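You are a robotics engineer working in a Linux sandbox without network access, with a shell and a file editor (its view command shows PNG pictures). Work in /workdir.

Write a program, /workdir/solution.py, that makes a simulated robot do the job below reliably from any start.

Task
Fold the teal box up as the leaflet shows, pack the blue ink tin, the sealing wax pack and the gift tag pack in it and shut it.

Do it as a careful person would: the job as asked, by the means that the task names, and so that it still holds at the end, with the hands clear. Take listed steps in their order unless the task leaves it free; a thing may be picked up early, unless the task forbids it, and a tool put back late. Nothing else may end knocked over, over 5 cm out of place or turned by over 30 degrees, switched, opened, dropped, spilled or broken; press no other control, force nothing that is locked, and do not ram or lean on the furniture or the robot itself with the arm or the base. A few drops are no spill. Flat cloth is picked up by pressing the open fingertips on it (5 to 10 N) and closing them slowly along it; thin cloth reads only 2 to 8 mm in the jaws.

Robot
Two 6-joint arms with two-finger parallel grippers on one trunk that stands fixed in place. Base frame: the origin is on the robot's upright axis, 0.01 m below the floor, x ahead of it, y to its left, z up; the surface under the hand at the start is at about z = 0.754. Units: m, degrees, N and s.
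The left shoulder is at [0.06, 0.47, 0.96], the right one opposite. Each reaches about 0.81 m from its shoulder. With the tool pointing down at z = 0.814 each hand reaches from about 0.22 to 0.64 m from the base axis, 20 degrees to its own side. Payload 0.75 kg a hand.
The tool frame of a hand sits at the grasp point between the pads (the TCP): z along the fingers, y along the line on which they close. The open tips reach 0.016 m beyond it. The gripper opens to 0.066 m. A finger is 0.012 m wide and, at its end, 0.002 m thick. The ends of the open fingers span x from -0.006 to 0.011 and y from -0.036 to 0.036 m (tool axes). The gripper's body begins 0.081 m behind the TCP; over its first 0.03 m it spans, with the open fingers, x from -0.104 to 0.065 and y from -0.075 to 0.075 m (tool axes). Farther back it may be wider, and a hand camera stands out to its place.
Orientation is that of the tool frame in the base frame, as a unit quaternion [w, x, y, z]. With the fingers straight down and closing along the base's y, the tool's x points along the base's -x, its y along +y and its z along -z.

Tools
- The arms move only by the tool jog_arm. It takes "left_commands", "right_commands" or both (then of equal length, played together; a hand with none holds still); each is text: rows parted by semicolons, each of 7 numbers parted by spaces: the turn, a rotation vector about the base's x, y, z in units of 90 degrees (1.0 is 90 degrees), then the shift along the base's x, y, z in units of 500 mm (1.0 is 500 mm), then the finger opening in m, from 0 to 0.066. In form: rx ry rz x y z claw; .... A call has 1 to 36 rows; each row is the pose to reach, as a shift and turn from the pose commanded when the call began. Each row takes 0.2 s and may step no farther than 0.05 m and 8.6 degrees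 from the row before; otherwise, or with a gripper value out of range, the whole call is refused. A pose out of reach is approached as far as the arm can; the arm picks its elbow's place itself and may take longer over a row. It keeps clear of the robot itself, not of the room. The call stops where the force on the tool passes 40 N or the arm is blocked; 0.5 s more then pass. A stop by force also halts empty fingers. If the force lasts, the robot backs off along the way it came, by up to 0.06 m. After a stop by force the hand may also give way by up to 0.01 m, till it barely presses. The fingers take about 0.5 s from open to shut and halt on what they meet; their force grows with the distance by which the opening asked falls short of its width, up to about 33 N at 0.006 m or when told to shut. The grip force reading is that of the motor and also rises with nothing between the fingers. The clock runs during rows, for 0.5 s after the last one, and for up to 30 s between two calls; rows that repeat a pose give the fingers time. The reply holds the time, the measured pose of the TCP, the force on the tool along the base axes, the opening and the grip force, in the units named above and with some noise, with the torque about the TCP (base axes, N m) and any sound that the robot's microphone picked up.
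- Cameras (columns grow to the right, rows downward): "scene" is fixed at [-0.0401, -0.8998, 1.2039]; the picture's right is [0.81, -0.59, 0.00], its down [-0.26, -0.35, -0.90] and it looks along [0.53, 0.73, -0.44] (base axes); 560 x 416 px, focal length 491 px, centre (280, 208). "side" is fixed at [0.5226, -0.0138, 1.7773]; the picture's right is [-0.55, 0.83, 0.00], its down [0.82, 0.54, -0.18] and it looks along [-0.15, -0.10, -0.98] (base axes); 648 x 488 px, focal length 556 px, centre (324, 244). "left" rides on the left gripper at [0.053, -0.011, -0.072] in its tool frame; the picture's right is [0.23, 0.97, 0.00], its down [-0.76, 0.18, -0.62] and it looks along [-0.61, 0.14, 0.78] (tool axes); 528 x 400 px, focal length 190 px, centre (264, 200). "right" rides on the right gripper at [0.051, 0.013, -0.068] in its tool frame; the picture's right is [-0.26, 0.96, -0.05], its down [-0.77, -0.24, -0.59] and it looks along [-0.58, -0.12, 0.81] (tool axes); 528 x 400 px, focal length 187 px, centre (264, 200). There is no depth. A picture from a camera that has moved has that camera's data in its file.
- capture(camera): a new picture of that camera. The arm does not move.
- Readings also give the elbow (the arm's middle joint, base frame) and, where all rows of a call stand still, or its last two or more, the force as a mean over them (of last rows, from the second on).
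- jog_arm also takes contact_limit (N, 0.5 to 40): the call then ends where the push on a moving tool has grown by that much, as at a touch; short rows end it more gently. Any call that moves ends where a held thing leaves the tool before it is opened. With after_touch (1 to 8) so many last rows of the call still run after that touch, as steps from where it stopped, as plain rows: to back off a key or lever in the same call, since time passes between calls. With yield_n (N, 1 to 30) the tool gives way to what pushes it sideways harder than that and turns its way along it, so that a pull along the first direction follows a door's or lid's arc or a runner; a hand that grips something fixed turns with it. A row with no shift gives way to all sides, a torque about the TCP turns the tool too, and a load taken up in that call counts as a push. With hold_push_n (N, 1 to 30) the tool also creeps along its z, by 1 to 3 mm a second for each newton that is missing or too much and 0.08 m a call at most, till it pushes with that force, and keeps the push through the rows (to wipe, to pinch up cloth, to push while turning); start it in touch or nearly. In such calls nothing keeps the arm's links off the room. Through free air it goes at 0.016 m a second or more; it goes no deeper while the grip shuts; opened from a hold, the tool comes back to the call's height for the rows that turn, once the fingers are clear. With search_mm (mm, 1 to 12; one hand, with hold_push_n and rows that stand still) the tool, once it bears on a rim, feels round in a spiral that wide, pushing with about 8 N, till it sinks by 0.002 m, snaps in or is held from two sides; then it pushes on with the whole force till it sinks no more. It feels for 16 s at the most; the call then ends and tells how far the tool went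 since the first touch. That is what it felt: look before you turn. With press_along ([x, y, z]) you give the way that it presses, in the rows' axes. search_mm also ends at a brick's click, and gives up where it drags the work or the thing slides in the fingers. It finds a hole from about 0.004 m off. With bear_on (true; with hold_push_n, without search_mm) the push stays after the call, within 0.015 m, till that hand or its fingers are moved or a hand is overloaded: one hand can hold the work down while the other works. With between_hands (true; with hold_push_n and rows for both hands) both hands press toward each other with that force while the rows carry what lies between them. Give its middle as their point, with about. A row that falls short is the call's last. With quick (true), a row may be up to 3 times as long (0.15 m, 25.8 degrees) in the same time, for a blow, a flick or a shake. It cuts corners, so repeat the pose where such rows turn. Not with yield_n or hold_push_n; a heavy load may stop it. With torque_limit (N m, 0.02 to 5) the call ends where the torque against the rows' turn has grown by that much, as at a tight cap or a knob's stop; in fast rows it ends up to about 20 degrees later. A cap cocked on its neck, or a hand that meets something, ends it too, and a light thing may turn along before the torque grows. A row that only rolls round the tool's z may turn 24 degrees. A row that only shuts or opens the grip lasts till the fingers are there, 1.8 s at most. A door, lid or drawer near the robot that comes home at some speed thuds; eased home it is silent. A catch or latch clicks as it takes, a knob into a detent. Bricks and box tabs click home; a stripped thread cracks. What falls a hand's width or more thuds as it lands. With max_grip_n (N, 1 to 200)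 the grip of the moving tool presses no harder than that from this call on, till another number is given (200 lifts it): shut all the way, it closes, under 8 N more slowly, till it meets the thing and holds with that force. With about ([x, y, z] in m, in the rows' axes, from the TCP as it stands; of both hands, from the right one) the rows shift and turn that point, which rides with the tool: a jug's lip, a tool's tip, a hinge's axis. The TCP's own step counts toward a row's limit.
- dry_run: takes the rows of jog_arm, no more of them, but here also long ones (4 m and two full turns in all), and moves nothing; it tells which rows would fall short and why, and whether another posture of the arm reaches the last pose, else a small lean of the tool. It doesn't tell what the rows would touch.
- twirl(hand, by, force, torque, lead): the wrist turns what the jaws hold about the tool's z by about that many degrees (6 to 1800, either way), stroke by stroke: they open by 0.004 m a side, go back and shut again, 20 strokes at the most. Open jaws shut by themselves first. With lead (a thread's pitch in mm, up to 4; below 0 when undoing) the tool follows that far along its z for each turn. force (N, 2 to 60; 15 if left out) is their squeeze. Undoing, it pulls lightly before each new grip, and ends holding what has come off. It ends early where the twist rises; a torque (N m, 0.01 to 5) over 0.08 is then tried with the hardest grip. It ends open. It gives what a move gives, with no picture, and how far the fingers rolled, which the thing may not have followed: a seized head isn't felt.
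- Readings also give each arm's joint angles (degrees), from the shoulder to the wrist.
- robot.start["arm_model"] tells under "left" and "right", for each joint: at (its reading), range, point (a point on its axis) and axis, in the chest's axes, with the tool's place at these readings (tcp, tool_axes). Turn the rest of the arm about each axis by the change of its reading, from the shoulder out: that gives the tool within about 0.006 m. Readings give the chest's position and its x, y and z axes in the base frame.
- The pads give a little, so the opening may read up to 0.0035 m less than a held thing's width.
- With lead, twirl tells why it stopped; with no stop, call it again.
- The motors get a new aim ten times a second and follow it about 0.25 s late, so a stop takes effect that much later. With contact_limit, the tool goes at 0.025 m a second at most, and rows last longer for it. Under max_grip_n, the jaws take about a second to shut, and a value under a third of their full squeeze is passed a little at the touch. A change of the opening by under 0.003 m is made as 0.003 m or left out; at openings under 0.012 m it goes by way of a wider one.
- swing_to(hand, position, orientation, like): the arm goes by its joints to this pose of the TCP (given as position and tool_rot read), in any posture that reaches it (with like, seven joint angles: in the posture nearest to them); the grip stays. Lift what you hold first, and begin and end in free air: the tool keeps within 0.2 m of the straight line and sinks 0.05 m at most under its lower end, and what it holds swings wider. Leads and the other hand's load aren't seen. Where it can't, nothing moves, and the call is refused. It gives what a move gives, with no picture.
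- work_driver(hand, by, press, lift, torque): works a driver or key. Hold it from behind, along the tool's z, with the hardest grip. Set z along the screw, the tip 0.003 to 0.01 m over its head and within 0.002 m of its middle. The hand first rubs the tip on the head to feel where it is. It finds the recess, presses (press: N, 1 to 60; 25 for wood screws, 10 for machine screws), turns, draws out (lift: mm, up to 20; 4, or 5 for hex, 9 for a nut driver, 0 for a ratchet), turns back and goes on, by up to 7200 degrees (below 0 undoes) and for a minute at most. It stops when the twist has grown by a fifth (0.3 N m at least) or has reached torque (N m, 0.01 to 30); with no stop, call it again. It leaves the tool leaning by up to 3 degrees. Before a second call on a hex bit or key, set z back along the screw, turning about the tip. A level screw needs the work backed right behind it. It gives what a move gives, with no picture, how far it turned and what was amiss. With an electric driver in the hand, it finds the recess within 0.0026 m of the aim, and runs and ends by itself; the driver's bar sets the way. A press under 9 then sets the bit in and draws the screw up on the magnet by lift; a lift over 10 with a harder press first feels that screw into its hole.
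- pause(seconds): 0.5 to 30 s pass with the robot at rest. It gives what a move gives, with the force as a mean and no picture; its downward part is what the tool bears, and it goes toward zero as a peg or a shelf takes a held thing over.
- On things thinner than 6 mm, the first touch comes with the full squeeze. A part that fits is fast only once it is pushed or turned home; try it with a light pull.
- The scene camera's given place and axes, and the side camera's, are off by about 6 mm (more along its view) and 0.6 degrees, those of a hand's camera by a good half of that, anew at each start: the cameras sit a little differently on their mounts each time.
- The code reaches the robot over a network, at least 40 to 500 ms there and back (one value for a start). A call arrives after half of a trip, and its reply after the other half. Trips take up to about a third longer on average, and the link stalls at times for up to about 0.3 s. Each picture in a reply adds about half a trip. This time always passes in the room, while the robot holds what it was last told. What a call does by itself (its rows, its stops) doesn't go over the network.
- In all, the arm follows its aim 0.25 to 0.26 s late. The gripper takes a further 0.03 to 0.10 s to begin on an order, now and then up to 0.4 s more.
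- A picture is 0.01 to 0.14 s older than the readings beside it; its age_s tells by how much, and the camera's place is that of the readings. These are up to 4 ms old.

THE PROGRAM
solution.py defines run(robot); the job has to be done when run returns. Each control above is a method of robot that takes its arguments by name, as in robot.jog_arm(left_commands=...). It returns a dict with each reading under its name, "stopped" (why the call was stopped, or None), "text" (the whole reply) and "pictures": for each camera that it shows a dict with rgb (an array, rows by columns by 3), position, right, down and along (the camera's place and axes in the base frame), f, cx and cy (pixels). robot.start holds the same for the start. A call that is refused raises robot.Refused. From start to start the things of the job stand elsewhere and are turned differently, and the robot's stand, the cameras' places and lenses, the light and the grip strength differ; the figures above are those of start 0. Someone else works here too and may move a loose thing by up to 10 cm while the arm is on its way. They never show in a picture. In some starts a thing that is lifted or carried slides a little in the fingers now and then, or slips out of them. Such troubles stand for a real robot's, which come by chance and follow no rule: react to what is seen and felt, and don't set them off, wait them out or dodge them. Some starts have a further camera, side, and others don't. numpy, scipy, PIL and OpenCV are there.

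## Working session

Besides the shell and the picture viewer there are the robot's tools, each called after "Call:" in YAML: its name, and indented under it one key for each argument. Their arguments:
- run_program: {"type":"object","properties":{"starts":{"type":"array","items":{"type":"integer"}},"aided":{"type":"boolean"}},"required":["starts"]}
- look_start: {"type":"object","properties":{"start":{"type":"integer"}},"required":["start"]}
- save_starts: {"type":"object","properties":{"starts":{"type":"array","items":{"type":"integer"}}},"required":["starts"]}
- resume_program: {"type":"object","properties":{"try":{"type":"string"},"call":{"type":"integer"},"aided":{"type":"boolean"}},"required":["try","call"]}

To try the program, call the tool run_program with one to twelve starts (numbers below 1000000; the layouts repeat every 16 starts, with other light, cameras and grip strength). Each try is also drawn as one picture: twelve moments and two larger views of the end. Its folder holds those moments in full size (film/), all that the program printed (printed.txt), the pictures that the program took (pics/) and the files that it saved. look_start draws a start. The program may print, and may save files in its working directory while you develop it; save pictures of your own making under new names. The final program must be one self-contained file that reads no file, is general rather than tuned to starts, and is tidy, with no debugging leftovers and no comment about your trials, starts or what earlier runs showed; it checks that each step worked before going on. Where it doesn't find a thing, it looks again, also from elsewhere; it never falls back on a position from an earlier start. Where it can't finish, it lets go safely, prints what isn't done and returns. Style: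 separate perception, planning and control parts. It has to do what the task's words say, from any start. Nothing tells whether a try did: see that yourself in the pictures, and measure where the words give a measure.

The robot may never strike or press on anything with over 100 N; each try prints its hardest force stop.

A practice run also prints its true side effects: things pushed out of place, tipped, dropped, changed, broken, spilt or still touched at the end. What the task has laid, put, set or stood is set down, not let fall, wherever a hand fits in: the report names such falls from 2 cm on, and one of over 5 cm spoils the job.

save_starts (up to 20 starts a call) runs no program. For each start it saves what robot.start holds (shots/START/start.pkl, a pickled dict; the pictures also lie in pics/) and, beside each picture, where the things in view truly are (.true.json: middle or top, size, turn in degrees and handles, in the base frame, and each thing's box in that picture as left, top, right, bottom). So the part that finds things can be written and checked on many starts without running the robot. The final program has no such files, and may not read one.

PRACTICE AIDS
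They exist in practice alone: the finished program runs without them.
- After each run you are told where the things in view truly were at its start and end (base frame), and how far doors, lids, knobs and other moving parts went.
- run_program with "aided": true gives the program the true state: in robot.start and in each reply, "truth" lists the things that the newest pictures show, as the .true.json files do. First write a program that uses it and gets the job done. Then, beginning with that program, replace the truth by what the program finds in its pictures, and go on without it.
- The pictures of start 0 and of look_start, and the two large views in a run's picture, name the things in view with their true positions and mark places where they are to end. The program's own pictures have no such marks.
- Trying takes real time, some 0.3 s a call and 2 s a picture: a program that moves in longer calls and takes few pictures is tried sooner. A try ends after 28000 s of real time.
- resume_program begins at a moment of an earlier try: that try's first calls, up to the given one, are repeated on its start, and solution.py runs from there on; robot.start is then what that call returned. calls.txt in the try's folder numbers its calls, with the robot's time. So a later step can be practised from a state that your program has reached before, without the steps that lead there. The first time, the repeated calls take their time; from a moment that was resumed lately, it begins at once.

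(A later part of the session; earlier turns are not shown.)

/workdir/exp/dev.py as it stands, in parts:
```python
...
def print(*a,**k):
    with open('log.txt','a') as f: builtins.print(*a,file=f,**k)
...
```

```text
truly, at the start (base frame, m): teal box middle [0.362, -0.08, 0.746], turned 177.0 degrees; blue ink tin middle [0.417, 0.364, 0.758], turned -131.0 degrees; teal box inside top [0.362, -0.082, 0.748], turned 177.0 degrees; sealing wax pack middle [0.404, 0.287, 0.757], turned -38.0 degrees; gift tag pack middle [0.366, 0.241, 0.759], turned -41.0 degrees; picking tray middle [0.404, 0.287, 0.751], turned 153.0 degrees; teal box right side middle [0.241, -0.074, 0.746], turned to 0.0 degrees (shut 90.0, open 0.0); teal box right front ear middle [0.247, 0.033, 0.746], turned to -0.0 degrees (shut 90.0, open 0.0); teal box front wall middle [0.367, 0.028, 0.746], turned to -0.0 degrees (shut 90.0, open 0.0); teal box wall top middle [0.368, 0.058, 0.746], turned to -0.0 degrees (shut 90.0, open 0.0); teal box inner wall middle [0.37, 0.087, 0.746], turned to -0.0 degrees (shut 90.0, open 0.0); teal box right back ear middle [0.236, -0.182, 0.746], turned to 0.0 degrees (shut 90.0, open 0.0); brewer water tank middle [0.719, 0.299, 0.845], turned 1.0 degrees; teal box back wall middle [0.356, -0.188, 0.746], turned to -0.0 degrees (shut 90.0, open 0.0); teal box left side middle [0.482, -0.086, 0.746], turned to 0.0 degrees (shut 90.0, open 0.0); teal box left front ear middle [0.487, 0.021, 0.746], turned to -0.0 degrees (shut 90.0, open 0.0)
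truly, at the end (base frame, m): teal box middle [0.414, -0.019, 0.746], turned -171.0 degrees; blue ink tin middle [0.378, -0.005, 0.757], turned 99.0 degrees; teal box inside top [0.414, -0.021, 0.748], turned -171.0 degrees; sealing wax pack middle [0.433, -0.07, 0.757], turned -171.0 degrees; gift tag pack middle [0.447, 0.0, 0.758], turned 99.0 degrees; picking tray middle [0.404, 0.287, 0.751], turned 153.0 degrees; teal box right back ear middle [0.363, -0.107, 0.773], turned to 89.5 degrees (shut 90.0, open 0.0); teal box back wall middle [0.427, -0.101, 0.773], turned to 87.6 degrees (shut 90.0, open 0.0); teal box wall top middle [0.402, 0.058, 0.8], turned to 82.5 degrees (shut 90.0, open 0.0); teal box front wall middle [0.401, 0.062, 0.773], turned to 89.5 degrees (shut 90.0, open 0.0); teal box right front ear middle [0.338, 0.048, 0.773], turned to 89.6 degrees (shut 90.0, open 0.0); box leaflet middle [0.643, -0.207, 0.878], turned -93.0 degrees; teal box inner wall middle [0.402, 0.055, 0.774], turned to 96.7 degrees (shut 90.0, open 0.0); teal box lid flap middle [0.403, 0.05, 0.778], turned to 87.6 degrees (shut 90.0, open 0.0); teal box right lid wing middle [0.328, -0.037, 0.779], turned to 93.8 degrees (shut 90.0, open 0.0); teal box left front ear middle [0.466, 0.068, 0.773], turned to 89.6 degrees (shut 90.0, open 0.0)
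truly, parts that move: teal box right side turns from 90 (shut) to 0 (open) degrees: 0 at the start, 0 to 146.1 on the way, 89.5 at the end; teal box right front ear turns from 90 (shut) to 0 (open) degrees: -0 at the start, -28 to 141.6 on the way, 89.6 at the end; teal box front wall turns from 90 (shut) to 0 (open) degrees: -0 at the start, -2.1 to 91 on the way, 89.5 at the end; teal box wall top turns from 90 (shut) to 0 (open) degrees: -0 at the start, -0.1 to 91.4 on the way, 82.5 at the end; teal box inner wall turns from 90 (shut) to 0 (open) degrees: -0 at the start, -0 to 111.1 on the way, 96.7 at the end; teal box right back ear turns from 90 (shut) to 0 (open) degrees: 0 at the start, -28 to 153.3 on the way, 89.5 at the end; teal box back wall turns from 90 (shut) to 0 (open) degrees: -0 at the start, -2.4 to 90.5 on the way, 87.6 at the end; teal box left side turns from 90 (shut) to 0 (open) degrees: 0 at the start, 0 to 140.6 on the way, 89.4 at the end

start 31338: the program ran to its end; ended at 1547 s after 709 calls; force stops 0; side effects: none; picture: runs/087_start31338/film.png
truly, at the start (base frame, m): teal box middle [0.377, -0.246, 0.746], turned 176.0 degrees; blue ink tin middle [0.42, 0.008, 0.757], turned -63.0 degrees; teal box inside top [0.377, -0.248, 0.748], turned 176.0 degrees; sealing wax pack middle [0.436, 0.101, 0.757], turned -63.0 degrees; gift tag pack middle [0.483, 0.195, 0.758], turned 155.0 degrees; teal box front wall middle [0.385, -0.138, 0.746], turned to -0.0 degrees (shut 90.0, open 0.0); teal box wall top middle [0.387, -0.109, 0.746], turned to -0.0 degrees (shut 90.0, open 0.0); teal box inner wall middle [0.389, -0.079, 0.746], turned to -0.0 degrees (shut 90.0, open 0.0); teal box right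 front ear middle [0.265, -0.13, 0.746], turned to -0.0 degrees (shut 90.0, open 0.0); teal box left front ear middle [0.505, -0.148, 0.746], turned to -0.0 degrees (shut 90.0, open 0.0); teal box right side middle [0.257, -0.238, 0.746], turned to 0.0 degrees (shut 90.0, open 0.0); teal box left side middle [0.498, -0.255, 0.746], turned to 0.0 degrees (shut 90.0, open 0.0); picking tray middle [0.449, 0.101, 0.751], turned -27.0 degrees; teal box back wall middle [0.369, -0.354, 0.746], turned to -0.0 degrees (shut 90.0, open 0.0); teal box right back ear middle [0.249, -0.345, 0.746], turned to 0.0 degrees (shut 90.0, open 0.0); teal box left back ear middle [0.49, -0.362, 0.746], turned to 0.0 degrees (shut 90.0, open 0.0)
truly, at the end (base frame, m): teal box middle [0.328, -0.114, 0.746], turned 169.0 degrees; blue ink tin middle [0.296, -0.094, 0.757], turned 79.0 degrees; teal box inside top [0.327, -0.116, 0.748], turned 169.0 degrees; sealing wax pack middle [0.316, -0.171, 0.756], turned -12.0 degrees; gift tag pack middle [0.364, -0.097, 0.758], turned 79.0 degrees; teal box back wall middle [0.312, -0.195, 0.773], turned to 89.0 degrees (shut 90.0, open 0.0); teal box left back ear middle [0.377, -0.203, 0.773], turned to 90.0 degrees (shut 90.0, open 0.0); teal box right back ear middle [0.249, -0.179, 0.773], turned to 89.5 degrees (shut 90.0, open 0.0); teal box lid middle [0.327, -0.12, 0.798], turned to 92.0 degrees (shut 90.0, open 0.0); teal box left lid wing middle [0.413, -0.133, 0.778], turned to 95.0 degrees (shut 90.0, open 0.0); teal box left side middle [0.42, -0.132, 0.773], turned to 89.6 degrees (shut 90.0, open 0.0); teal box right lid wing middle [0.241, -0.101, 0.778], turned to 95.0 degrees (shut 90.0, open 0.0); teal box right side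 middle [0.235, -0.097, 0.773], turned to 89.4 degrees (shut 90.0, open 0.0); box leaflet middle [0.677, -0.346, 0.878], turned -91.0 degrees; teal box wall top middle [0.342, -0.037, 0.8], turned to 87.6 degrees (shut 90.0, open 0.0); picking tray middle [0.449, 0.1, 0.751], turned -27.0 degrees
truly, parts that move: teal box front wall turns from 90 (shut) to 0 (open) degrees: -0 at the start, -1.6 to 90.8 on the way, 89.5 at the end; teal box wall top turns from 90 (shut) to 0 (open) degrees: -0 at the start, -0.1 to 96.8 on the way, 87.6 at the end; teal box inner wall turns from 90 (shut) to 0 (open) degrees: -0 at the start, -0 to 108.8 on the way, 91.6 at the end; teal box right front ear turns from 90 (shut) to 0 (open) degrees: -0 at the start, -18.9 to 142.2 on the way, 89.6 at the end; teal box left front ear turns from 90 (shut) to 0 (open) degrees: -0 at the start, -24.8 to 141.7 on the way, 89.6 at the end; teal box right side turns from 90 (shut) to 0 (open) degrees: 0 at the start, 0 to 142.9 on the way, 89.4 at the end; teal box left side turns from 90 (shut) to 0 (open) degrees: 0 at the start, 0 to 145.2 on the way, 89.6 at the end; teal box back wall turns from 90 (shut) to 0 (open) degrees: -0 at the start, -1.8 to 90.5 on the way, 89 at the end

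start 600012: the program ran to its end; ended at 1960 s after 740 calls; force stops 0; side effects: none; picture: runs/087_start600012/film.png
truly, at the start (base frame, m): teal box middle [0.487, -0.076, 0.744], turned -171.0 degrees; blue ink tin middle [0.481, 0.382, 0.756], turned -6.0 degrees; teal box inside top [0.488, -0.078, 0.746], turned -171.0 degrees; sealing wax pack middle [0.515, 0.318, 0.755], turned -175.0 degrees; gift tag pack middle [0.491, 0.237, 0.755], turned 157.0 degrees; teal box right front ear middle [0.351, 0.011, 0.744], turned to -0.0 degrees (shut 90.0, open 0.0); teal box right side middle [0.368, -0.095, 0.744], turned to 0.0 degrees (shut 90.0, open 0.0); picking tray middle [0.501, 0.322, 0.749], turned -176.0 degrees; teal box inner wall middle [0.461, 0.089, 0.744], turned to -0.0 degrees (shut 90.0, open 0.0); teal box front wall middle [0.47, 0.031, 0.744], turned to -0.0 degrees (shut 90.0, open 0.0); teal box right back ear middle [0.385, -0.202, 0.744], turned to 0.0 degrees (shut 90.0, open 0.0); teal box wall top middle [0.465, 0.06, 0.744], turned to -0.0 degrees (shut 90.0, open 0.0); teal box back wall middle [0.505, -0.183, 0.744], turned to -0.0 degrees (shut 90.0, open 0.0); teal box right lid wing middle [0.413, -0.306, 0.744], turned to 0.0 degrees (shut 90.0, open 0.0); teal box left front ear middle [0.589, 0.049, 0.744], turned to -0.0 degrees (shut 90.0, open 0.0); teal box left side middle [0.606, -0.057, 0.744], turned to 0.0 degrees (shut 90.0, open 0.0)
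truly, at the end (base frame, m): teal box middle [0.426, 0.004, 0.744], turned -165.0 degrees; blue ink tin middle [0.388, 0.012, 0.755], turned 105.0 degrees; teal box inside top [0.426, 0.003, 0.746], turned -165.0 degrees; sealing wax pack middle [0.447, -0.044, 0.754], turned 17.0 degrees; gift tag pack middle [0.453, 0.031, 0.754], turned -74.0 degrees; picking tray middle [0.501, 0.32, 0.749], turned -176.0 degrees; teal box wall top middle [0.405, 0.08, 0.798], turned to 86.0 degrees (shut 90.0, open 0.0); teal box right back ear middle [0.383, -0.088, 0.771], turned to 89.5 degrees (shut 90.0, open 0.0); teal box front wall middle [0.405, 0.083, 0.771], turned to 89.5 degrees (shut 90.0, open 0.0); teal box inner wall middle [0.406, 0.077, 0.772], turned to 93.2 degrees (shut 90.0, open 0.0); teal box right front ear middle [0.343, 0.063, 0.771], turned to 89.6 degrees (shut 90.0, open 0.0); teal box lid flap middle [0.408, 0.072, 0.776], turned to 87.5 degrees (shut 90.0, open 0.0); teal box left front ear middle [0.468, 0.097, 0.771], turned to 89.6 degrees (shut 90.0, open 0.0); teal box back wall middle [0.447, -0.076, 0.771], turned to 87.6 degrees (shut 90.0, open 0.0)
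truly, parts that move: teal box right front ear turns from 90 (shut) to 0 (open) degrees: -0 at the start, -27.9 to 140.9 on the way, 89.6 at the end; teal box right side turns from 90 (shut) to 0 (open) degrees: 0 at the start, 0 to 146.7 on the way, 89.5 at the end; teal box inner wall turns from 90 (shut) to 0 (open) degrees: -0 at the start, -0.2 to 109.1 on the way, 93.2 at the end; teal box front wall turns from 90 (shut) to 0 (open) degrees: -0 at the start, -3.9 to 90.5 on the way, 89.5 at the end; teal box right back ear turns from 90 (shut) to 0 (open) degrees: 0 at the start, -27.9 to 153.3 on the way, 89.5 at the end; teal box wall top turns from 90 (shut) to 0 (open) degrees: -0 at the start, -0.2 to 97.8 on the way, 86 at the end; teal box back wall turns from 90 (shut) to 0 (open) degrees: -0 at the start, -3.4 to 90.5 on the way, 87.6 at the end; teal box right lid wing turns from 90 (shut) to 0 (open) degrees: 0 at the start, 0 to 155.9 on the way, 93 at the end
```

```bash
cd /workdir && cat src/*.py | cmp - solution.py && cmp solution.py final/v3.py && echo same; ls -d runs/087_*; for d in runs/087_*; do [ -d $d ] && echo "$d printed: $(wc -c < $d/printed.txt)"; done; ls $(ls -d runs/087_* | head -1)
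```

```text
same
runs/087_start111
runs/087_start112
runs/087_start123461
runs/087_start126
runs/087_start132
runs/087_start139
runs/087_start31338
runs/087_start4109
runs/087_start50002
runs/087_start600012
runs/087_start777783
runs/087_start90009
runs/087_start111 printed: 0
runs/087_start112 printed: 0
runs/087_start123461 printed: 0
runs/087_start126 printed: 0
runs/087_start132 printed: 0
runs/087_start139 printed: 0
runs/087_start31338 printed: 0
runs/087_start4109 printed: 0
runs/087_start50002 printed: 0
runs/087_start600012 printed: 0
runs/087_start777783 printed: 0
runs/087_start90009 printed: 0
calls.txt
film
film.png
pics
printed.txt
solution.py
```

```bash
cd /workdir && d=$(ls -d runs/087_*/ | head -1); head -20 $d/calls.txt | cut -c1-220; ls $d/film; grep -n "print\|open(\|truth\|pickle\|imwrite" solution.py
```

```text
1 0.9 s swing_to
2 1.9 s swing_to
3 4.3 s jog_arm
4 7.1 s jog_arm
5 11.2 s jog_arm
6 11.4 s capture
7 13.7 s jog_arm
8 14.0 s capture
9 15.9 s jog_arm
10 16.2 s capture
11 19.7 s jog_arm
12 19.9 s capture
13 22.7 s jog_arm
14 23.0 s capture
15 26.5 s jog_arm
16 26.7 s capture
17 28.8 s jog_arm
18 29.1 s capture
19 37.2 s jog_arm
20 38.8 s jog_arm
00_0s.png
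01_55s.png
02_101s.png
03_164s.png
04_275s.png
05_383s.png
06_605s.png
07_790s.png
08_974s.png
09_1204s.png
10_1406s.png
11_1679s.png
2129:        print(f"Stopped: {trouble}. Not done: {'; '.join(name for name, _ in steps)}.")
```

```bash
cd /workdir && python3 - <<'E'
import glob,os
from PIL import Image, ImageDraw
ds=sorted(glob.glob('runs/087_*'))
ims=[]
for d in ds:
    f=sorted(glob.glob(d+'/film/11_*.png'))[0]
    im=Image.open(f).convert('RGB'); 
    ims.append((d,im))
print(ims[0][1].size)
w,h=ims[0][1].size
s=480/w
W,H=int(w*s),int(h*s)
M=Image.new('RGB',(W*4,H*3))
for i,(d,im) in enumerate(ims):
    t=im.resize((W,H)); ImageDraw.Draw(t).text((4,4),d.split('start')[1],fill=(255,255,0)); M.paste(t,((i%4)*W,(i//4)*H))
M.save('/tmp/end087.png')
m={'jog_arm':'.','swing_to':'S','pause':'p','capture':' ','dry_run':''}
for d in ds:
    L=[l.split() for l in open(d+'/calls.txt')]
    s=''.join(m.get(l[3],'?') for l in L if len(l)>3)
    print(d,len(L)); print(s[len(s)//2-40:]); print()
E
cat src/g_packing.py
```

```text
(640, 400)
runs/087_start111 704
. . .. ..... . . ............p...p........p.... . . ..p.. . . ...... . . ...... . . ...... . . .... . . .... . . .... . . ..p.. . . .... . . .....SS.. . . .....SS.. . . .... . . ..SS.. . . .... . . .... . . ..p.. . . ...... . . .....SS.. . . .... . . .... . . .... . . .... . . ... . .. . . ..p.. ...... . .. . .. ..... . . ..p..S ...... . .. . . ..p.. ...... . . ...................p.... . .

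runs/087_start112 655
. .. ..... .S . .......SS.....p...p.........p.... . . ..p.. . . ...... . . ...... . . .... . . .... . . .... . . ..p.. . . .... . . ...... . . ...... . . ..SSS.. . . ..SS.. . . .... . . .... . . .... . . ..p.. . . ...... . . ...... . . ...... . . .... . . .... . . ... . .. . . ..p.. ...... . .. . . ..p..S ...... . . . .. ..p.. ...... . . ...................p.... . .

runs/087_start123461 687
.. . .. ....SS.p....... . .. ....p....... . .. ..... . . ............p...p........p.... . . ..p.. . . ...... . . ...... . . ...... . . ..SS.. . . .... . . ..p.. . . .... . . ....SS.. . . ...... . . .... . . .... . . ..p.. . . ...... . . ...... . . ..SS.. . . .... . . ... . .. . . ..p..S .S..... . .. . .. ..... . . ..p.. .S..... . .. . . ..p.. ...... . . ...................p.... . .

runs/087_start126 734
.. . . .....p.... . .. ....p....... . .. ..... .S . ............p...p........p.... . . ..p.. . . ...... . . ...... . . ...... . . .... . . .... . . .... . . ..p.. . . .... . . ...... . . .....SS.. . . ..SS.. . . .... . . .... . . ..p.. . . ...... . . ...... . . ...... . . .... . . .... . . ... . .. . . ..p..S ...... . .. . .. ..... . . ..p..S ...... . .. . . ..p..S ...... . . ...................p.... . .

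runs/087_start132 653
... . .. ....p....... . . ........SS..SS..p...p........p.... . . ..p.. . . ...... . . ...... . . ...... . . .... . . .... . . .... . . ..p.. . . .... . . ...... . . ...... . . .... . . .... . . ..p.. . . .....SS.. . . .....SS.. . . .... . . .... . . .... . . ... . .. . . ..p.. ...... . .. . . ..p.. ...... . .. . . . . ..p..S .S..... . . ...................p.... . .

runs/087_start139 808
...p........p.... . . ..p.. . . .... . . ...... . . ...... . . ...... . . .... . . .... . . .... . . ..p.. . . .... . . ...... . . ...... . . .... . . ...... . . .... . . .... . . .... . . .... . . .... . . .... . . .... . . ..p.. .SS .. .... . . ..p.. . . ...... . . ...... . . .... . . .... . . ... . .. . .. ..... . . ..p..S .S..... . .. . .. ..... . . ..p..S ...... . .. . . ..p.. ...... . . .... . . ...................p.... . .. .p... . .

runs/087_start31338 709
p....... . .. ..... .S . ............p...p........p.... . . ..p.. . . .... . . ...... . . ...... . . ...... . . .... . . .... . . ..p.. . . .... . . ...... . . ...... . . .... . . .... . . .... . . ..p.. . . ...... . . .....SS.. . . .... . . .... . . .... . . ... . . .S . ..p.. ..... . .. . .. ..... . . ..p..S .S..... . .. . .. ..... . . ..p..S ...... . . .... . . ...................p.... . .

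runs/087_start4109 742
.... . .. ....p....... . .. ..... .S . ............p...p........p.... . . ..p.. . . .... . . ...... . . ...... . . ...... . . .... . . .... . . .... . . ..p.. . .S .... . . ....SS.. . . ...... . . .... . . .... . . .... . . ..p.. . . .... . . ...... .S . ...... . . ..SS.. . . .... . . ... . .. . . ..p.. ...... . .. . .. ..... . . ..p..S .S..... . .. . . ..p..S ...... . . .... . . ...................p.... . .

runs/087_start50002 715
.. . .. ....p....... . .. ..... .S . ......SS.SS.SS....p...p........p.... . . ..p.. . . .... . . ...... . . ...... . . ...... . . .... . . ..p.. . . .... . . ...... . . ...... . . .... . . .... . . .... . . ..p.. . . ...... . . .....SS.. . . .... . . .....SS.. . . .... . . .... . . ... . .. . . ..p.. ...... . .. . .. ..... .S . ..p... ...... . .. . . ..p.. ...... . . ...................p.... . .

runs/087_start600012 740
..p.... . .. .... . . ....p....... . .. ..... . . ........SS....p...p........p.... . . ..p.. . . ...... . . ...... . . .... . . .... . . .... . . ..p.. . . .... . .S .....SS.. . . .....SS.. . . .... . . .... . . ..p.. . . ...... . . ...... . . ..SSS.. . . .... . . .... . . ... . .. . .. ..... . . ..p..S ...... . .. . .. ..... . . ..p.. ...... . .. . . ..p.. ...... . .. ..... . . ...................p.... . .

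runs/087_start777783 704
.. . . ........SS....p...p........p.... . . ..p.. . . ...... . . ...... . . .... . . ...... . . .... . . .... . . ..p.. . . .... . . ...... . . .....SS.. . . .... . . .... . . ..p.. . . ...... . . ...... . . ..SS.. . . .... . . .... . . ... . .. .S .. ..... . . ... . .. . . . . ..p.. ...... . .. . .. ..... . . ..p..S ...... . .. . .. ..... . . ..p... ...... . . ...................p.... . .

runs/087_start90009 664
.. . .. ....p....... . .. ..... .S . ............p...p.........p.... . . ..p.. . . .... . . ...... . . ...... . . ...... . . .... . . .... . . ..p.. . . .... . . ...... . . ...... . . .... . . .... . . .... . . ..p.. . . ...... . . ...... . . .... . . .... . . ... . .. . . ..p.. ...... . .. . . ..p.. ...... . .. . . ..p.. ...... . . .... . . ...................p.... . .



# ======================================================================================
# Planning: packing
# ======================================================================================

def setting_down(arm, over, free):
    return [Travel(arm, over.opened(0)), Move(arm, free.opened(0)), Release(arm, free),
            Move(arm, over.opened(free.width), speed=BRISK)]


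class Packing(Plan):
    """One way to take a pack by its long sides and to set it down in its place in the box.

    The hand leans along the pack, and across it so that the fingertip on the pack's +y side is
    `rise` higher. That brings a far pack into reach, or keeps a finger above the tray's rim.
    """

    OVER_RIM = 0.011

    def __init__(self, box, tops, room, pack, arm, flip, lean, rise, way_round):
        self.arm, self.flip, self.lean, self.width = arm, flip, lean, pack.size[1]
        self.across, self.pack = np.degrees(np.arcsin(rise / self.width)), pack
        kind = PACKS[pack.name]
        self.slot = kind.slot @ pose(turn(EX, -kind.heel) @ turn(EZ, way_round),
                                     (polar(self.width, kind.heel)[1] + abs(rise)) / 2 * EZ)
        grasp, script = self.grasp(pack), self.placing(box)
        limit = headroom(grasp[1], tops)
        cost = 1e-4 * abs(lean) + abs(rise) + 0.005 * (arm.side < 0)
        if in_box(box, pack):
            script.append(Move(arm, *grasp))
        else:
            limit = min(limit, *leeway(arm, stacked(grasp), room, low_things=False))
            cost += 0.035 * self.rim_risk(room, rise)
        super().__init__(script, cost, limit)

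    def rim_risk(self, room, rise):
        """How likely a finger is to take the tray's rim along with the pack, from 0 to 1."""
        low = [side for side in (1, -1) if side * rise < self.OVER_RIM]
        places = apply(self.pack.frame, np.outer(low, EY) * self.width / 2)
        return np.interp(np.abs(room.to_tray[Grid.cells(places)]).min(), (0.018, 0.03), (1, 0))

    def around(self, frame, lean, slack, across=0.0):
        axes = turn(EX, across) @ turn(EY, lean) @ turn(EZ, self.flip) @ DOWN
        return Mark(frame @ pose(axes, 7 * MM * EZ), min(OPEN, self.width + slack))

    def grasp(self, pack):
        """The open hand over the pack, and round it."""
        around = self.around(pack.frame, self.lean, 0.015, self.across)
        return Mark(within_reach(self.arm, around.raised(0.05).tip)), around

    def placing(self, box, slid=0.0, gripped=0.0):
        """slid is how far the pack sits off the fingers' middle, gripped how wide they feel it."""
        frame = box.frame @ self.slot @ shift(vec(-slid, 0, -MM))
        free = self.around(frame, np.clip(self.lean, -24, 24), max(gripped - self.width, 0) + 0.008)
        return setting_down(self.arm, free.raised(0.068), free)


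def packings(box, hands, room, pack, seen_with):
    """seen_with is the box as it stood when the pack was seen; a pack in it has gone along."""
    if in_box(seen_with, pack):
        pack = pack.moved(box.frame @ inverse(seen_with.frame) @ pack.frame)
    leans, rises = (0, 12, -12, 24, -24, 36, -36), vec(0, 0.5, -0.5, 1, -1) * Packing.OVER_RIM
    tops = cv2.dilate(Grid.tops(box), disc(2))
    for how in product(hands.arms, (0, 180), leans, rises, (0, 180)):
        yield Packing(box, tops, room, pack, *how)


def in_box(box, pack):
    return (np.abs(inverse(box.frame) @ pack.frame)[:2, 3] < (0.094, 0.08)).all()


def in_place(box, pack):
    low, high = PACKS[pack.name].bay
    points = apply(inverse(box.frame), pack.points)
    return ((low < points) & (points < high)).all()
```

View /tmp/end087.png

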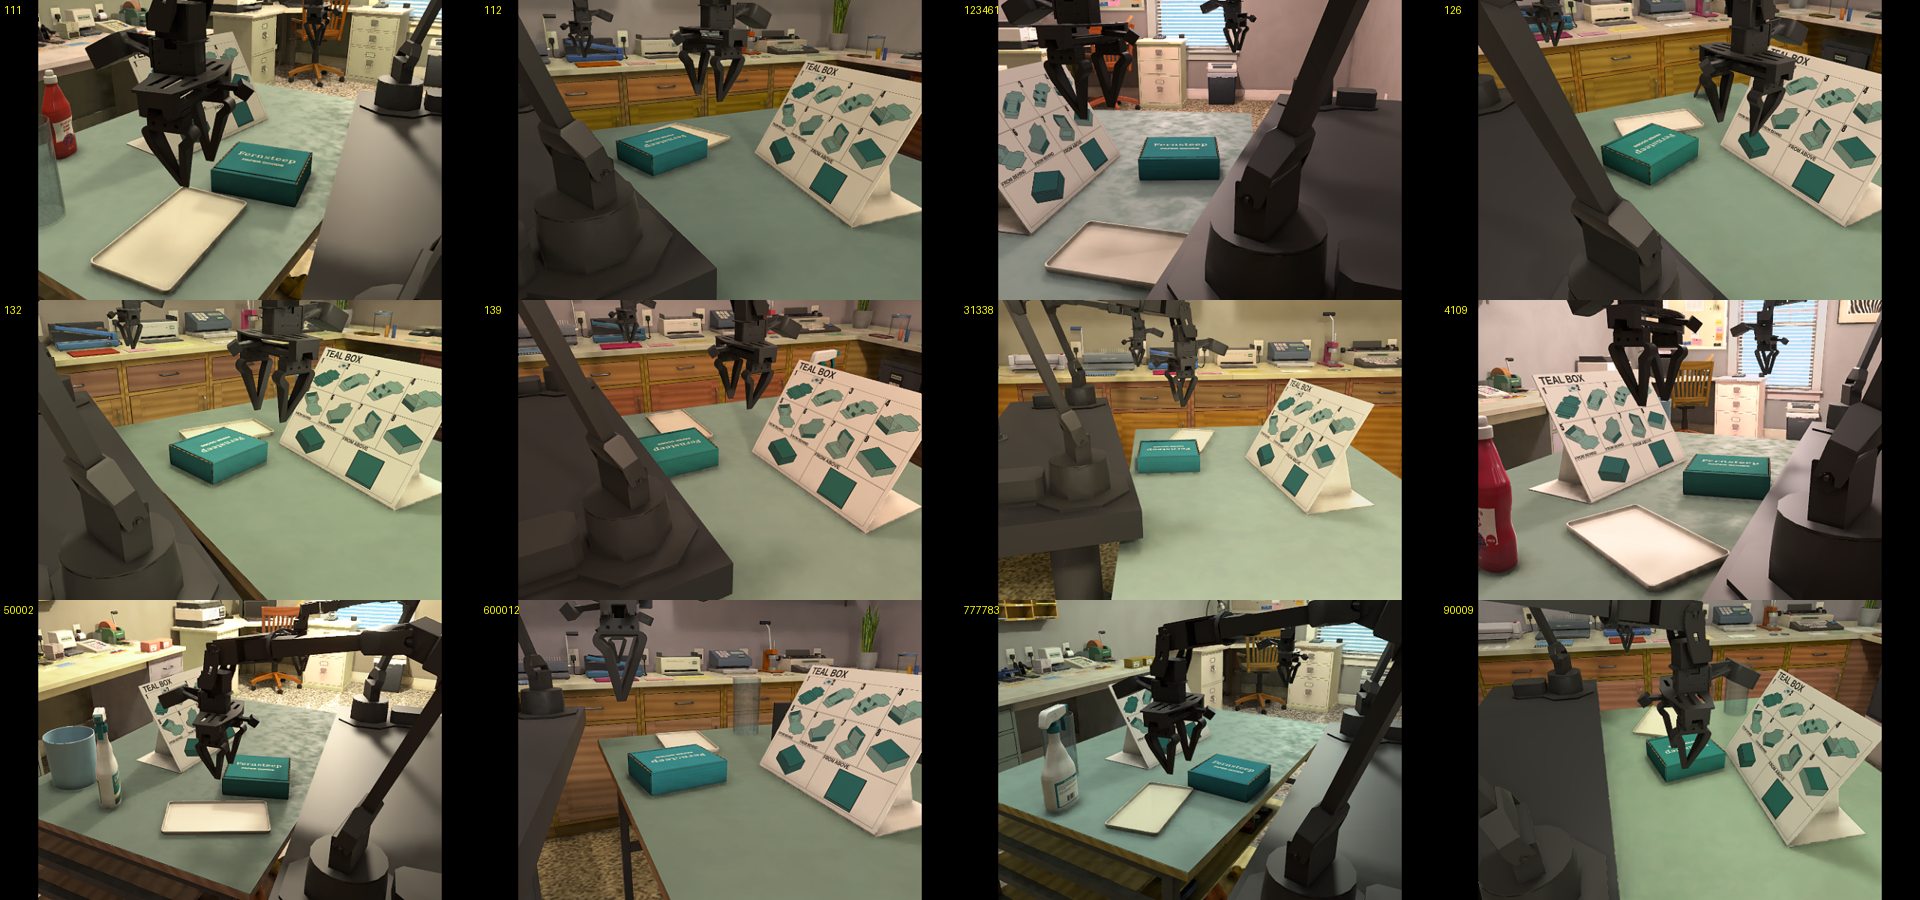

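```bash
cd /workdir && grep -n "def " src/h_job.py; sed -n '/def pack/,$p' src/h_job.py
```

```text
10:    def __init__(self, robot):
18:    def tops(self):
23:    def travel(self, arm, mark=None):
30:    def play(self, *moves):
37:    def perform(self, plan):
49:    def let_go(self):
65:    def contents(self):
68:    def picture(self, arm):
72:    def pictures(self, arm, marks):
81:    def close_ups(self, arms, frame, height, spread):
85:    def overview(self):
91:    def survey(self):
114:    def note(self, name, pack):
119:    def find(self, name):
134:    def look(self, arms, frame, guesses=({},), height=0.2):
149:    def glimpse(self, view):
156:    def look_at(self, arm, name, low, high):
159:    def look_at_lid(self, *states):
165:    def look_over(self, arm):
171:    def arrange(self, plans):
192:    def steps(self):
206:    def until(self, name, goal, tries):
215:    def fold(self, name, goal, last):
230:    def fold_sides(self):
231:        def ease(name):
236:    def fold_wings(self):
240:    def fold_ear(self, name):
241:        def look(arms, most):
251:    def start_front(self):
256:    def lock_front(self):
273:    def roll(self, on_back):
282:    def pack(self, name):
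301:    def pick(self, plan):
317:    def place(self, plan):
332:    def shut(self):
342:def run(robot):
    def pack(self, name):
        for _ in range(6):
            self.roll(on_back=False)
            pack = self.find(name)
            if in_place(self.box, pack):
                self.packed.append(pack.moved(inverse(self.box.frame) @ pack.frame))
                self.note(name, None)
                return
            plan = self.arrange(partial(packings, room=self.room, pack=pack, seen_with=self.box))
            try:
                self.pick(plan)
                self.place(plan)
            except Stopped as trouble:
                if isinstance(trouble, Slipped):
                    self.note(name, pack.moved(level_pose(*plan.arm.tip[:2, 3], self.room.z, 0)))
                self.let_go()
                self.look_over(self.hands.right)
        raise Unfinished(f"the {name} doesn't lie in its place")

    def pick(self, plan):
        arm, pack = plan.arm, plan.pack
        self.play(Travel(self.hands.other(arm)), Travel(arm, plan.grasp(pack)[0]))
        seen, met = measure_pack([self.picture(arm)], pack, size_known=True)
        if met < 0.25 or gap(seen.frame, pack.frame)[0] > 0.01:
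            raise Stopped("the pack has been moved")
        over, around = plan.grasp(seen)
        self.play(Move(arm, over.toward(around, 0.5).opened(around.width), around))
        arm.load = pack.moved(inverse(around.tip) @ seen.frame)
        self.way_back = setting_down(arm, over, around)
        self.play(Move(arm, around.opened(0), around.opened(0), speed=FAST, hold=0.5))
        if abs(arm.opening - pack.size[1]) > 0.008:
            arm.load = None
            raise Stopped("the fingers have missed the pack")
        self.play(Move(arm, over.toward(around, 0.4).opened(0)))

    def place(self, plan):
        """Over the box, see where it is and how the pack sits in the fingers; then set it down."""
        arm = plan.arm
        self.play(plan.script[0])
        view, held = self.picture(arm), arm.load.moved(arm.tip @ arm.load.frame)
        seen, met = measure_pack([view], held, size_known=True)
        box = self.glimpse(view.eye.prepare(view, [seen, *self.contents()]))
        self.doubted = not self.doubted and not box
        if self.doubted:
            raise Stopped("the box has been moved")
        self.box = box or self.box
        slid = (inverse(held.frame) @ seen.frame)[0, 3] * (met > 0.4)
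        self.play(*plan.placing(self.box, slid, arm.opening))
        self.note(held.name, held.moved(self.box.frame @ PACKS[held.name].slot))

    def shut(self):
        for attempt in range(5):
            self.perform(self.arrange(lid_presses if self.box.ajar < 12 else tucks))
            self.look_at_lid((47, 33, 48), (42, 0, 45), *product([88], range(76, 94, 3), [90]),
                             *product((8, 26, 44, 52), range(24, 65, 8), (20, 45, 65)))
            if self.box.ajar < 2 + attempt:
                return
        raise Unfinished("the lid doesn't stay shut")


def run(robot):
    job = Job(robot)
    steps = job.steps()
    try:
        while steps:
            steps[0][1]()
            del steps[0]
    except (Unfinished, Stopped, robot.Refused) as trouble:
        print(f"Stopped: {trouble}. Not done: {'; '.join(name for name, _ in steps)}.")
    job.let_go()
```

```bash
cd /workdir && sed -n '/^class Hands/,$p' src/c_control.py | head -260
```

```text
class Hands:
    """Moves the arms along paths of fingertip poses."""

    MAX_ROWS = 36

    def __init__(self, robot):
        self.robot = robot
        self.arms = self.left, self.right = Arm("left", robot.start), Arm("right", robot.start)
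        self.clicked = False

    def other(self, arm):
        return self.right if arm is self.left else self.left

    def take(self, reply):
        for arm in self.arms:
            arm.read(reply)
        self.clicked |= bool(re.search("heard:.*click", reply["text"]))
        return reply

    def run(self, move):
        if isinstance(move, Encore) and self.clicked:
            return
        if isinstance(move, Release):
            self.follow(move.arm, move.marks, SLOW)
            move.arm.load = None
        elif isinstance(move, Thread):
            self.thread(move.arm, move.marks, move.nudge)
        elif isinstance(move, Wriggle):
            self.wriggle(move)
        else:
            self.follow(move.arm, move.marks, move.speed, move.grip)
        if move.hold:
            self.take(self.robot.pause(seconds=move.hold))

    def wriggle(self, move):
        backer = self.other(move.arm)
        hold = backer.goal
        try:
            self.follow(move.arm, move.marks, move.speed, move.grip)
        except Stopped:
            self.follow(backer, [hold], WORK)

    def thread(self, arm, marks, nudge):
        """What the joints of both arms give sideways at one waypoint is added to the next."""
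        (*way, top, bottom), given = marks, np.zeros(3)
        backer, rest = self.other(arm), self.other(arm).tip
        for k in range(4):
            for mark in [mark.moved(shift(k * nudge)) for mark in (*way, top, top)]:
                self.follow(arm, [mark.moved(shift(given))], WORK)
                lacking = (mark.tip - arm.tip + backer.tip - rest)[:2, 3]
                given[:2] = (given[:2] + 0.8 * lacking).clip(-0.025, 0.025)
            self.follow(arm, [bottom.moved(shift(k * nudge + given))], WORK)
            if arm.tip[2, 3] < bottom.tip[2, 3] + 0.005:
                return
            way = []
        raise Stopped("the way down is blocked")

    def settle(self, arm):
        """Take the present pose as the aim, so that the hand no longer bears on anything."""
        arm.goal_q, arm.sense = arm.q, np.zeros(6)
        self.set_command(arm, arm.aim(Mark(arm.tip, arm.goal.width).raised(0.003)))

    def set_command(self, arm, command):
        """Go by the joints; afterwards the commanded pose is known exactly."""
        x, y, z, w = Rotation.from_matrix(command[:3, :3]).as_quat().tolist()
        readings = arm.kin.inverse(command) * np.where((1, 0, 0, 1, 0, 1), -arm.side, 1)
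        arm.command = command
        with suppress(self.robot.Refused):
            for _ in range(3):
                if not self.take(self.robot.swing_to(
                        hand=arm.name, position=command[:3, 3].tolist(), orientation=[w, x, y, z],
                        like=np.insert(readings, 2, 0).tolist()))["stopped"]:
                    return

    def follow(self, arm, marks, speed, grip=200):
        rows, grip = self.rows(arm, marks, speed), GENTLE if arm.load else grip
        while rows:
            rows = self.subdivided(arm.command, rows)
            batch = rows[:self.MAX_ROWS]
            text = "; ".join(self.written(arm.command, row) for row in batch)
            reply = self.take(self.robot.jog_arm(max_grip_n=grip, **{arm.name + "_commands": text}))
            stop = re.search(r"stopped in row (\d+)", reply["text"])
            done = int(stop.group(1)) if stop else len(batch)
            last, rows = rows[done - 1], rows[done:]
            arm.command = last.tip
            trouble = reply["stopped"] or ("out of reach" in reply["text"]) * "out of reach"
            if arm.load and arm.opening < 0.01:
                trouble = "the pack has left the tool"
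            short = max(map(float, re.findall(r"short by ([\d.]+) m", reply["text"])), default=1)
            card_slid_off = "left the tool" in trouble and not arm.load
            if card_slid_off or (short < 0.005 and not reply["stopped"]):
                for each in (arm, self.other(arm)):
                    self.set_command(each, each.command)
            elif trouble:
                arm.goal = arm.goal.opened(last.width)
                for each in (arm, self.other(arm)):
                    self.settle(each)
                if "left the tool" in trouble:
                    arm.load = None
                    raise Slipped(trouble)
                raise Stopped(trouble)

    @staticmethod
    def rows(arm, marks, speed):
        """The tool poses and openings to command."""
        rows = []
        for mark in marks:
            last = arm.goal
            distance, angle = gap(last.tip, mark.tip)
            distance = max(distance, abs(last.width - mark.width) / 1.5,
                           abs(last.press - mark.press) * MM)
            count = int(max(distance / speed[0], angle / speed[1])) + 1
            steps = [last.toward(mark, (k + 1) / count) for k in range(count)]
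            rows += [Mark(arm.aim(step), step.width) for step in steps]
        return rows

    @staticmethod
    def subdivided(command, rows):
        """The same rows, with more between those that step too far."""
        more = []
        for last, row in zip([Mark(command, rows[0].width)] + rows, rows):
            distance, angle = gap(last.tip, row.tip)
            count = int(max(distance / 0.049, angle / 8.5)) + 1
            more += [last.toward(row, (k + 1) / count) for k in range(count)]
        return more

    @staticmethod
    def written(command, row):
        turned = rotvec(row.tip[:3, :3] @ command[:3, :3].T) / (np.pi / 2)
        shifted = (row.tip[:3, 3] - command[:3, 3]) / 0.5
        return " ".join("%.6f" % v for v in (*turned, *shifted, np.clip(row.width, 0, OPEN)))
```

```bash
cd /workdir && for d in runs/087_*; do cmp -s $d/solution.py solution.py || echo "differs: $d"; done; python3 -m py_compile solution.py && echo "solution.py compiles and is the file that was run"; python3 - <<'E'
import glob,re
m={'jog_arm':'.','swing_to':'S','pause':'p','capture':' '}
for d in sorted(glob.glob('runs/087_*')):
    s=''.join(m.get(l.split()[3],'?') for l in open(d+'/calls.txt') if len(l.split())>3)
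    end=s.rindex('.'*19+'p')
    begin=s.rindex(' .... . . ... .',0,end)
    part=s[begin:end]
    print(d,'grasps of packs:',part.count('p'),'stops while packing:',len(re.findall('SS+',part)),'interrupted calls elsewhere:',len(re.findall('SS+',s[2:begin]+s[end:])),'extra lid presses:',s[end:].count('p')-1)
E
```

```text
solution.py compiles and is the file that was run
runs/087_start111 grasps of packs: 3 stops while packing: 0 interrupted calls elsewhere: 7 extra lid presses: 0
runs/087_start112 grasps of packs: 3 stops while packing: 0 interrupted calls elsewhere: 3 extra lid presses: 0
runs/087_start123461 grasps of packs: 3 stops while packing: 0 interrupted calls elsewhere: 6 extra lid presses: 0
runs/087_start126 grasps of packs: 3 stops while packing: 0 interrupted calls elsewhere: 6 extra lid presses: 0
runs/087_start132 grasps of packs: 3 stops while packing: 0 interrupted calls elsewhere: 5 extra lid presses: 0
runs/087_start139 grasps of packs: 3 stops while packing: 0 interrupted calls elsewhere: 7 extra lid presses: 1
runs/087_start31338 grasps of packs: 3 stops while packing: 0 interrupted calls elsewhere: 4 extra lid presses: 0
runs/087_start4109 grasps of packs: 3 stops while packing: 0 interrupted calls elsewhere: 3 extra lid presses: 0
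runs/087_start50002 grasps of packs: 3 stops while packing: 0 interrupted calls elsewhere: 10 extra lid presses: 0
runs/087_start600012 grasps of packs: 3 stops while packing: 0 interrupted calls elsewhere: 8 extra lid presses: 0
runs/087_start777783 grasps of packs: 3 stops while packing: 0 interrupted calls elsewhere: 6 extra lid presses: 0
runs/087_start90009 grasps of packs: 3 stops while packing: 0 interrupted calls elsewhere: 2 extra lid presses: 0
```

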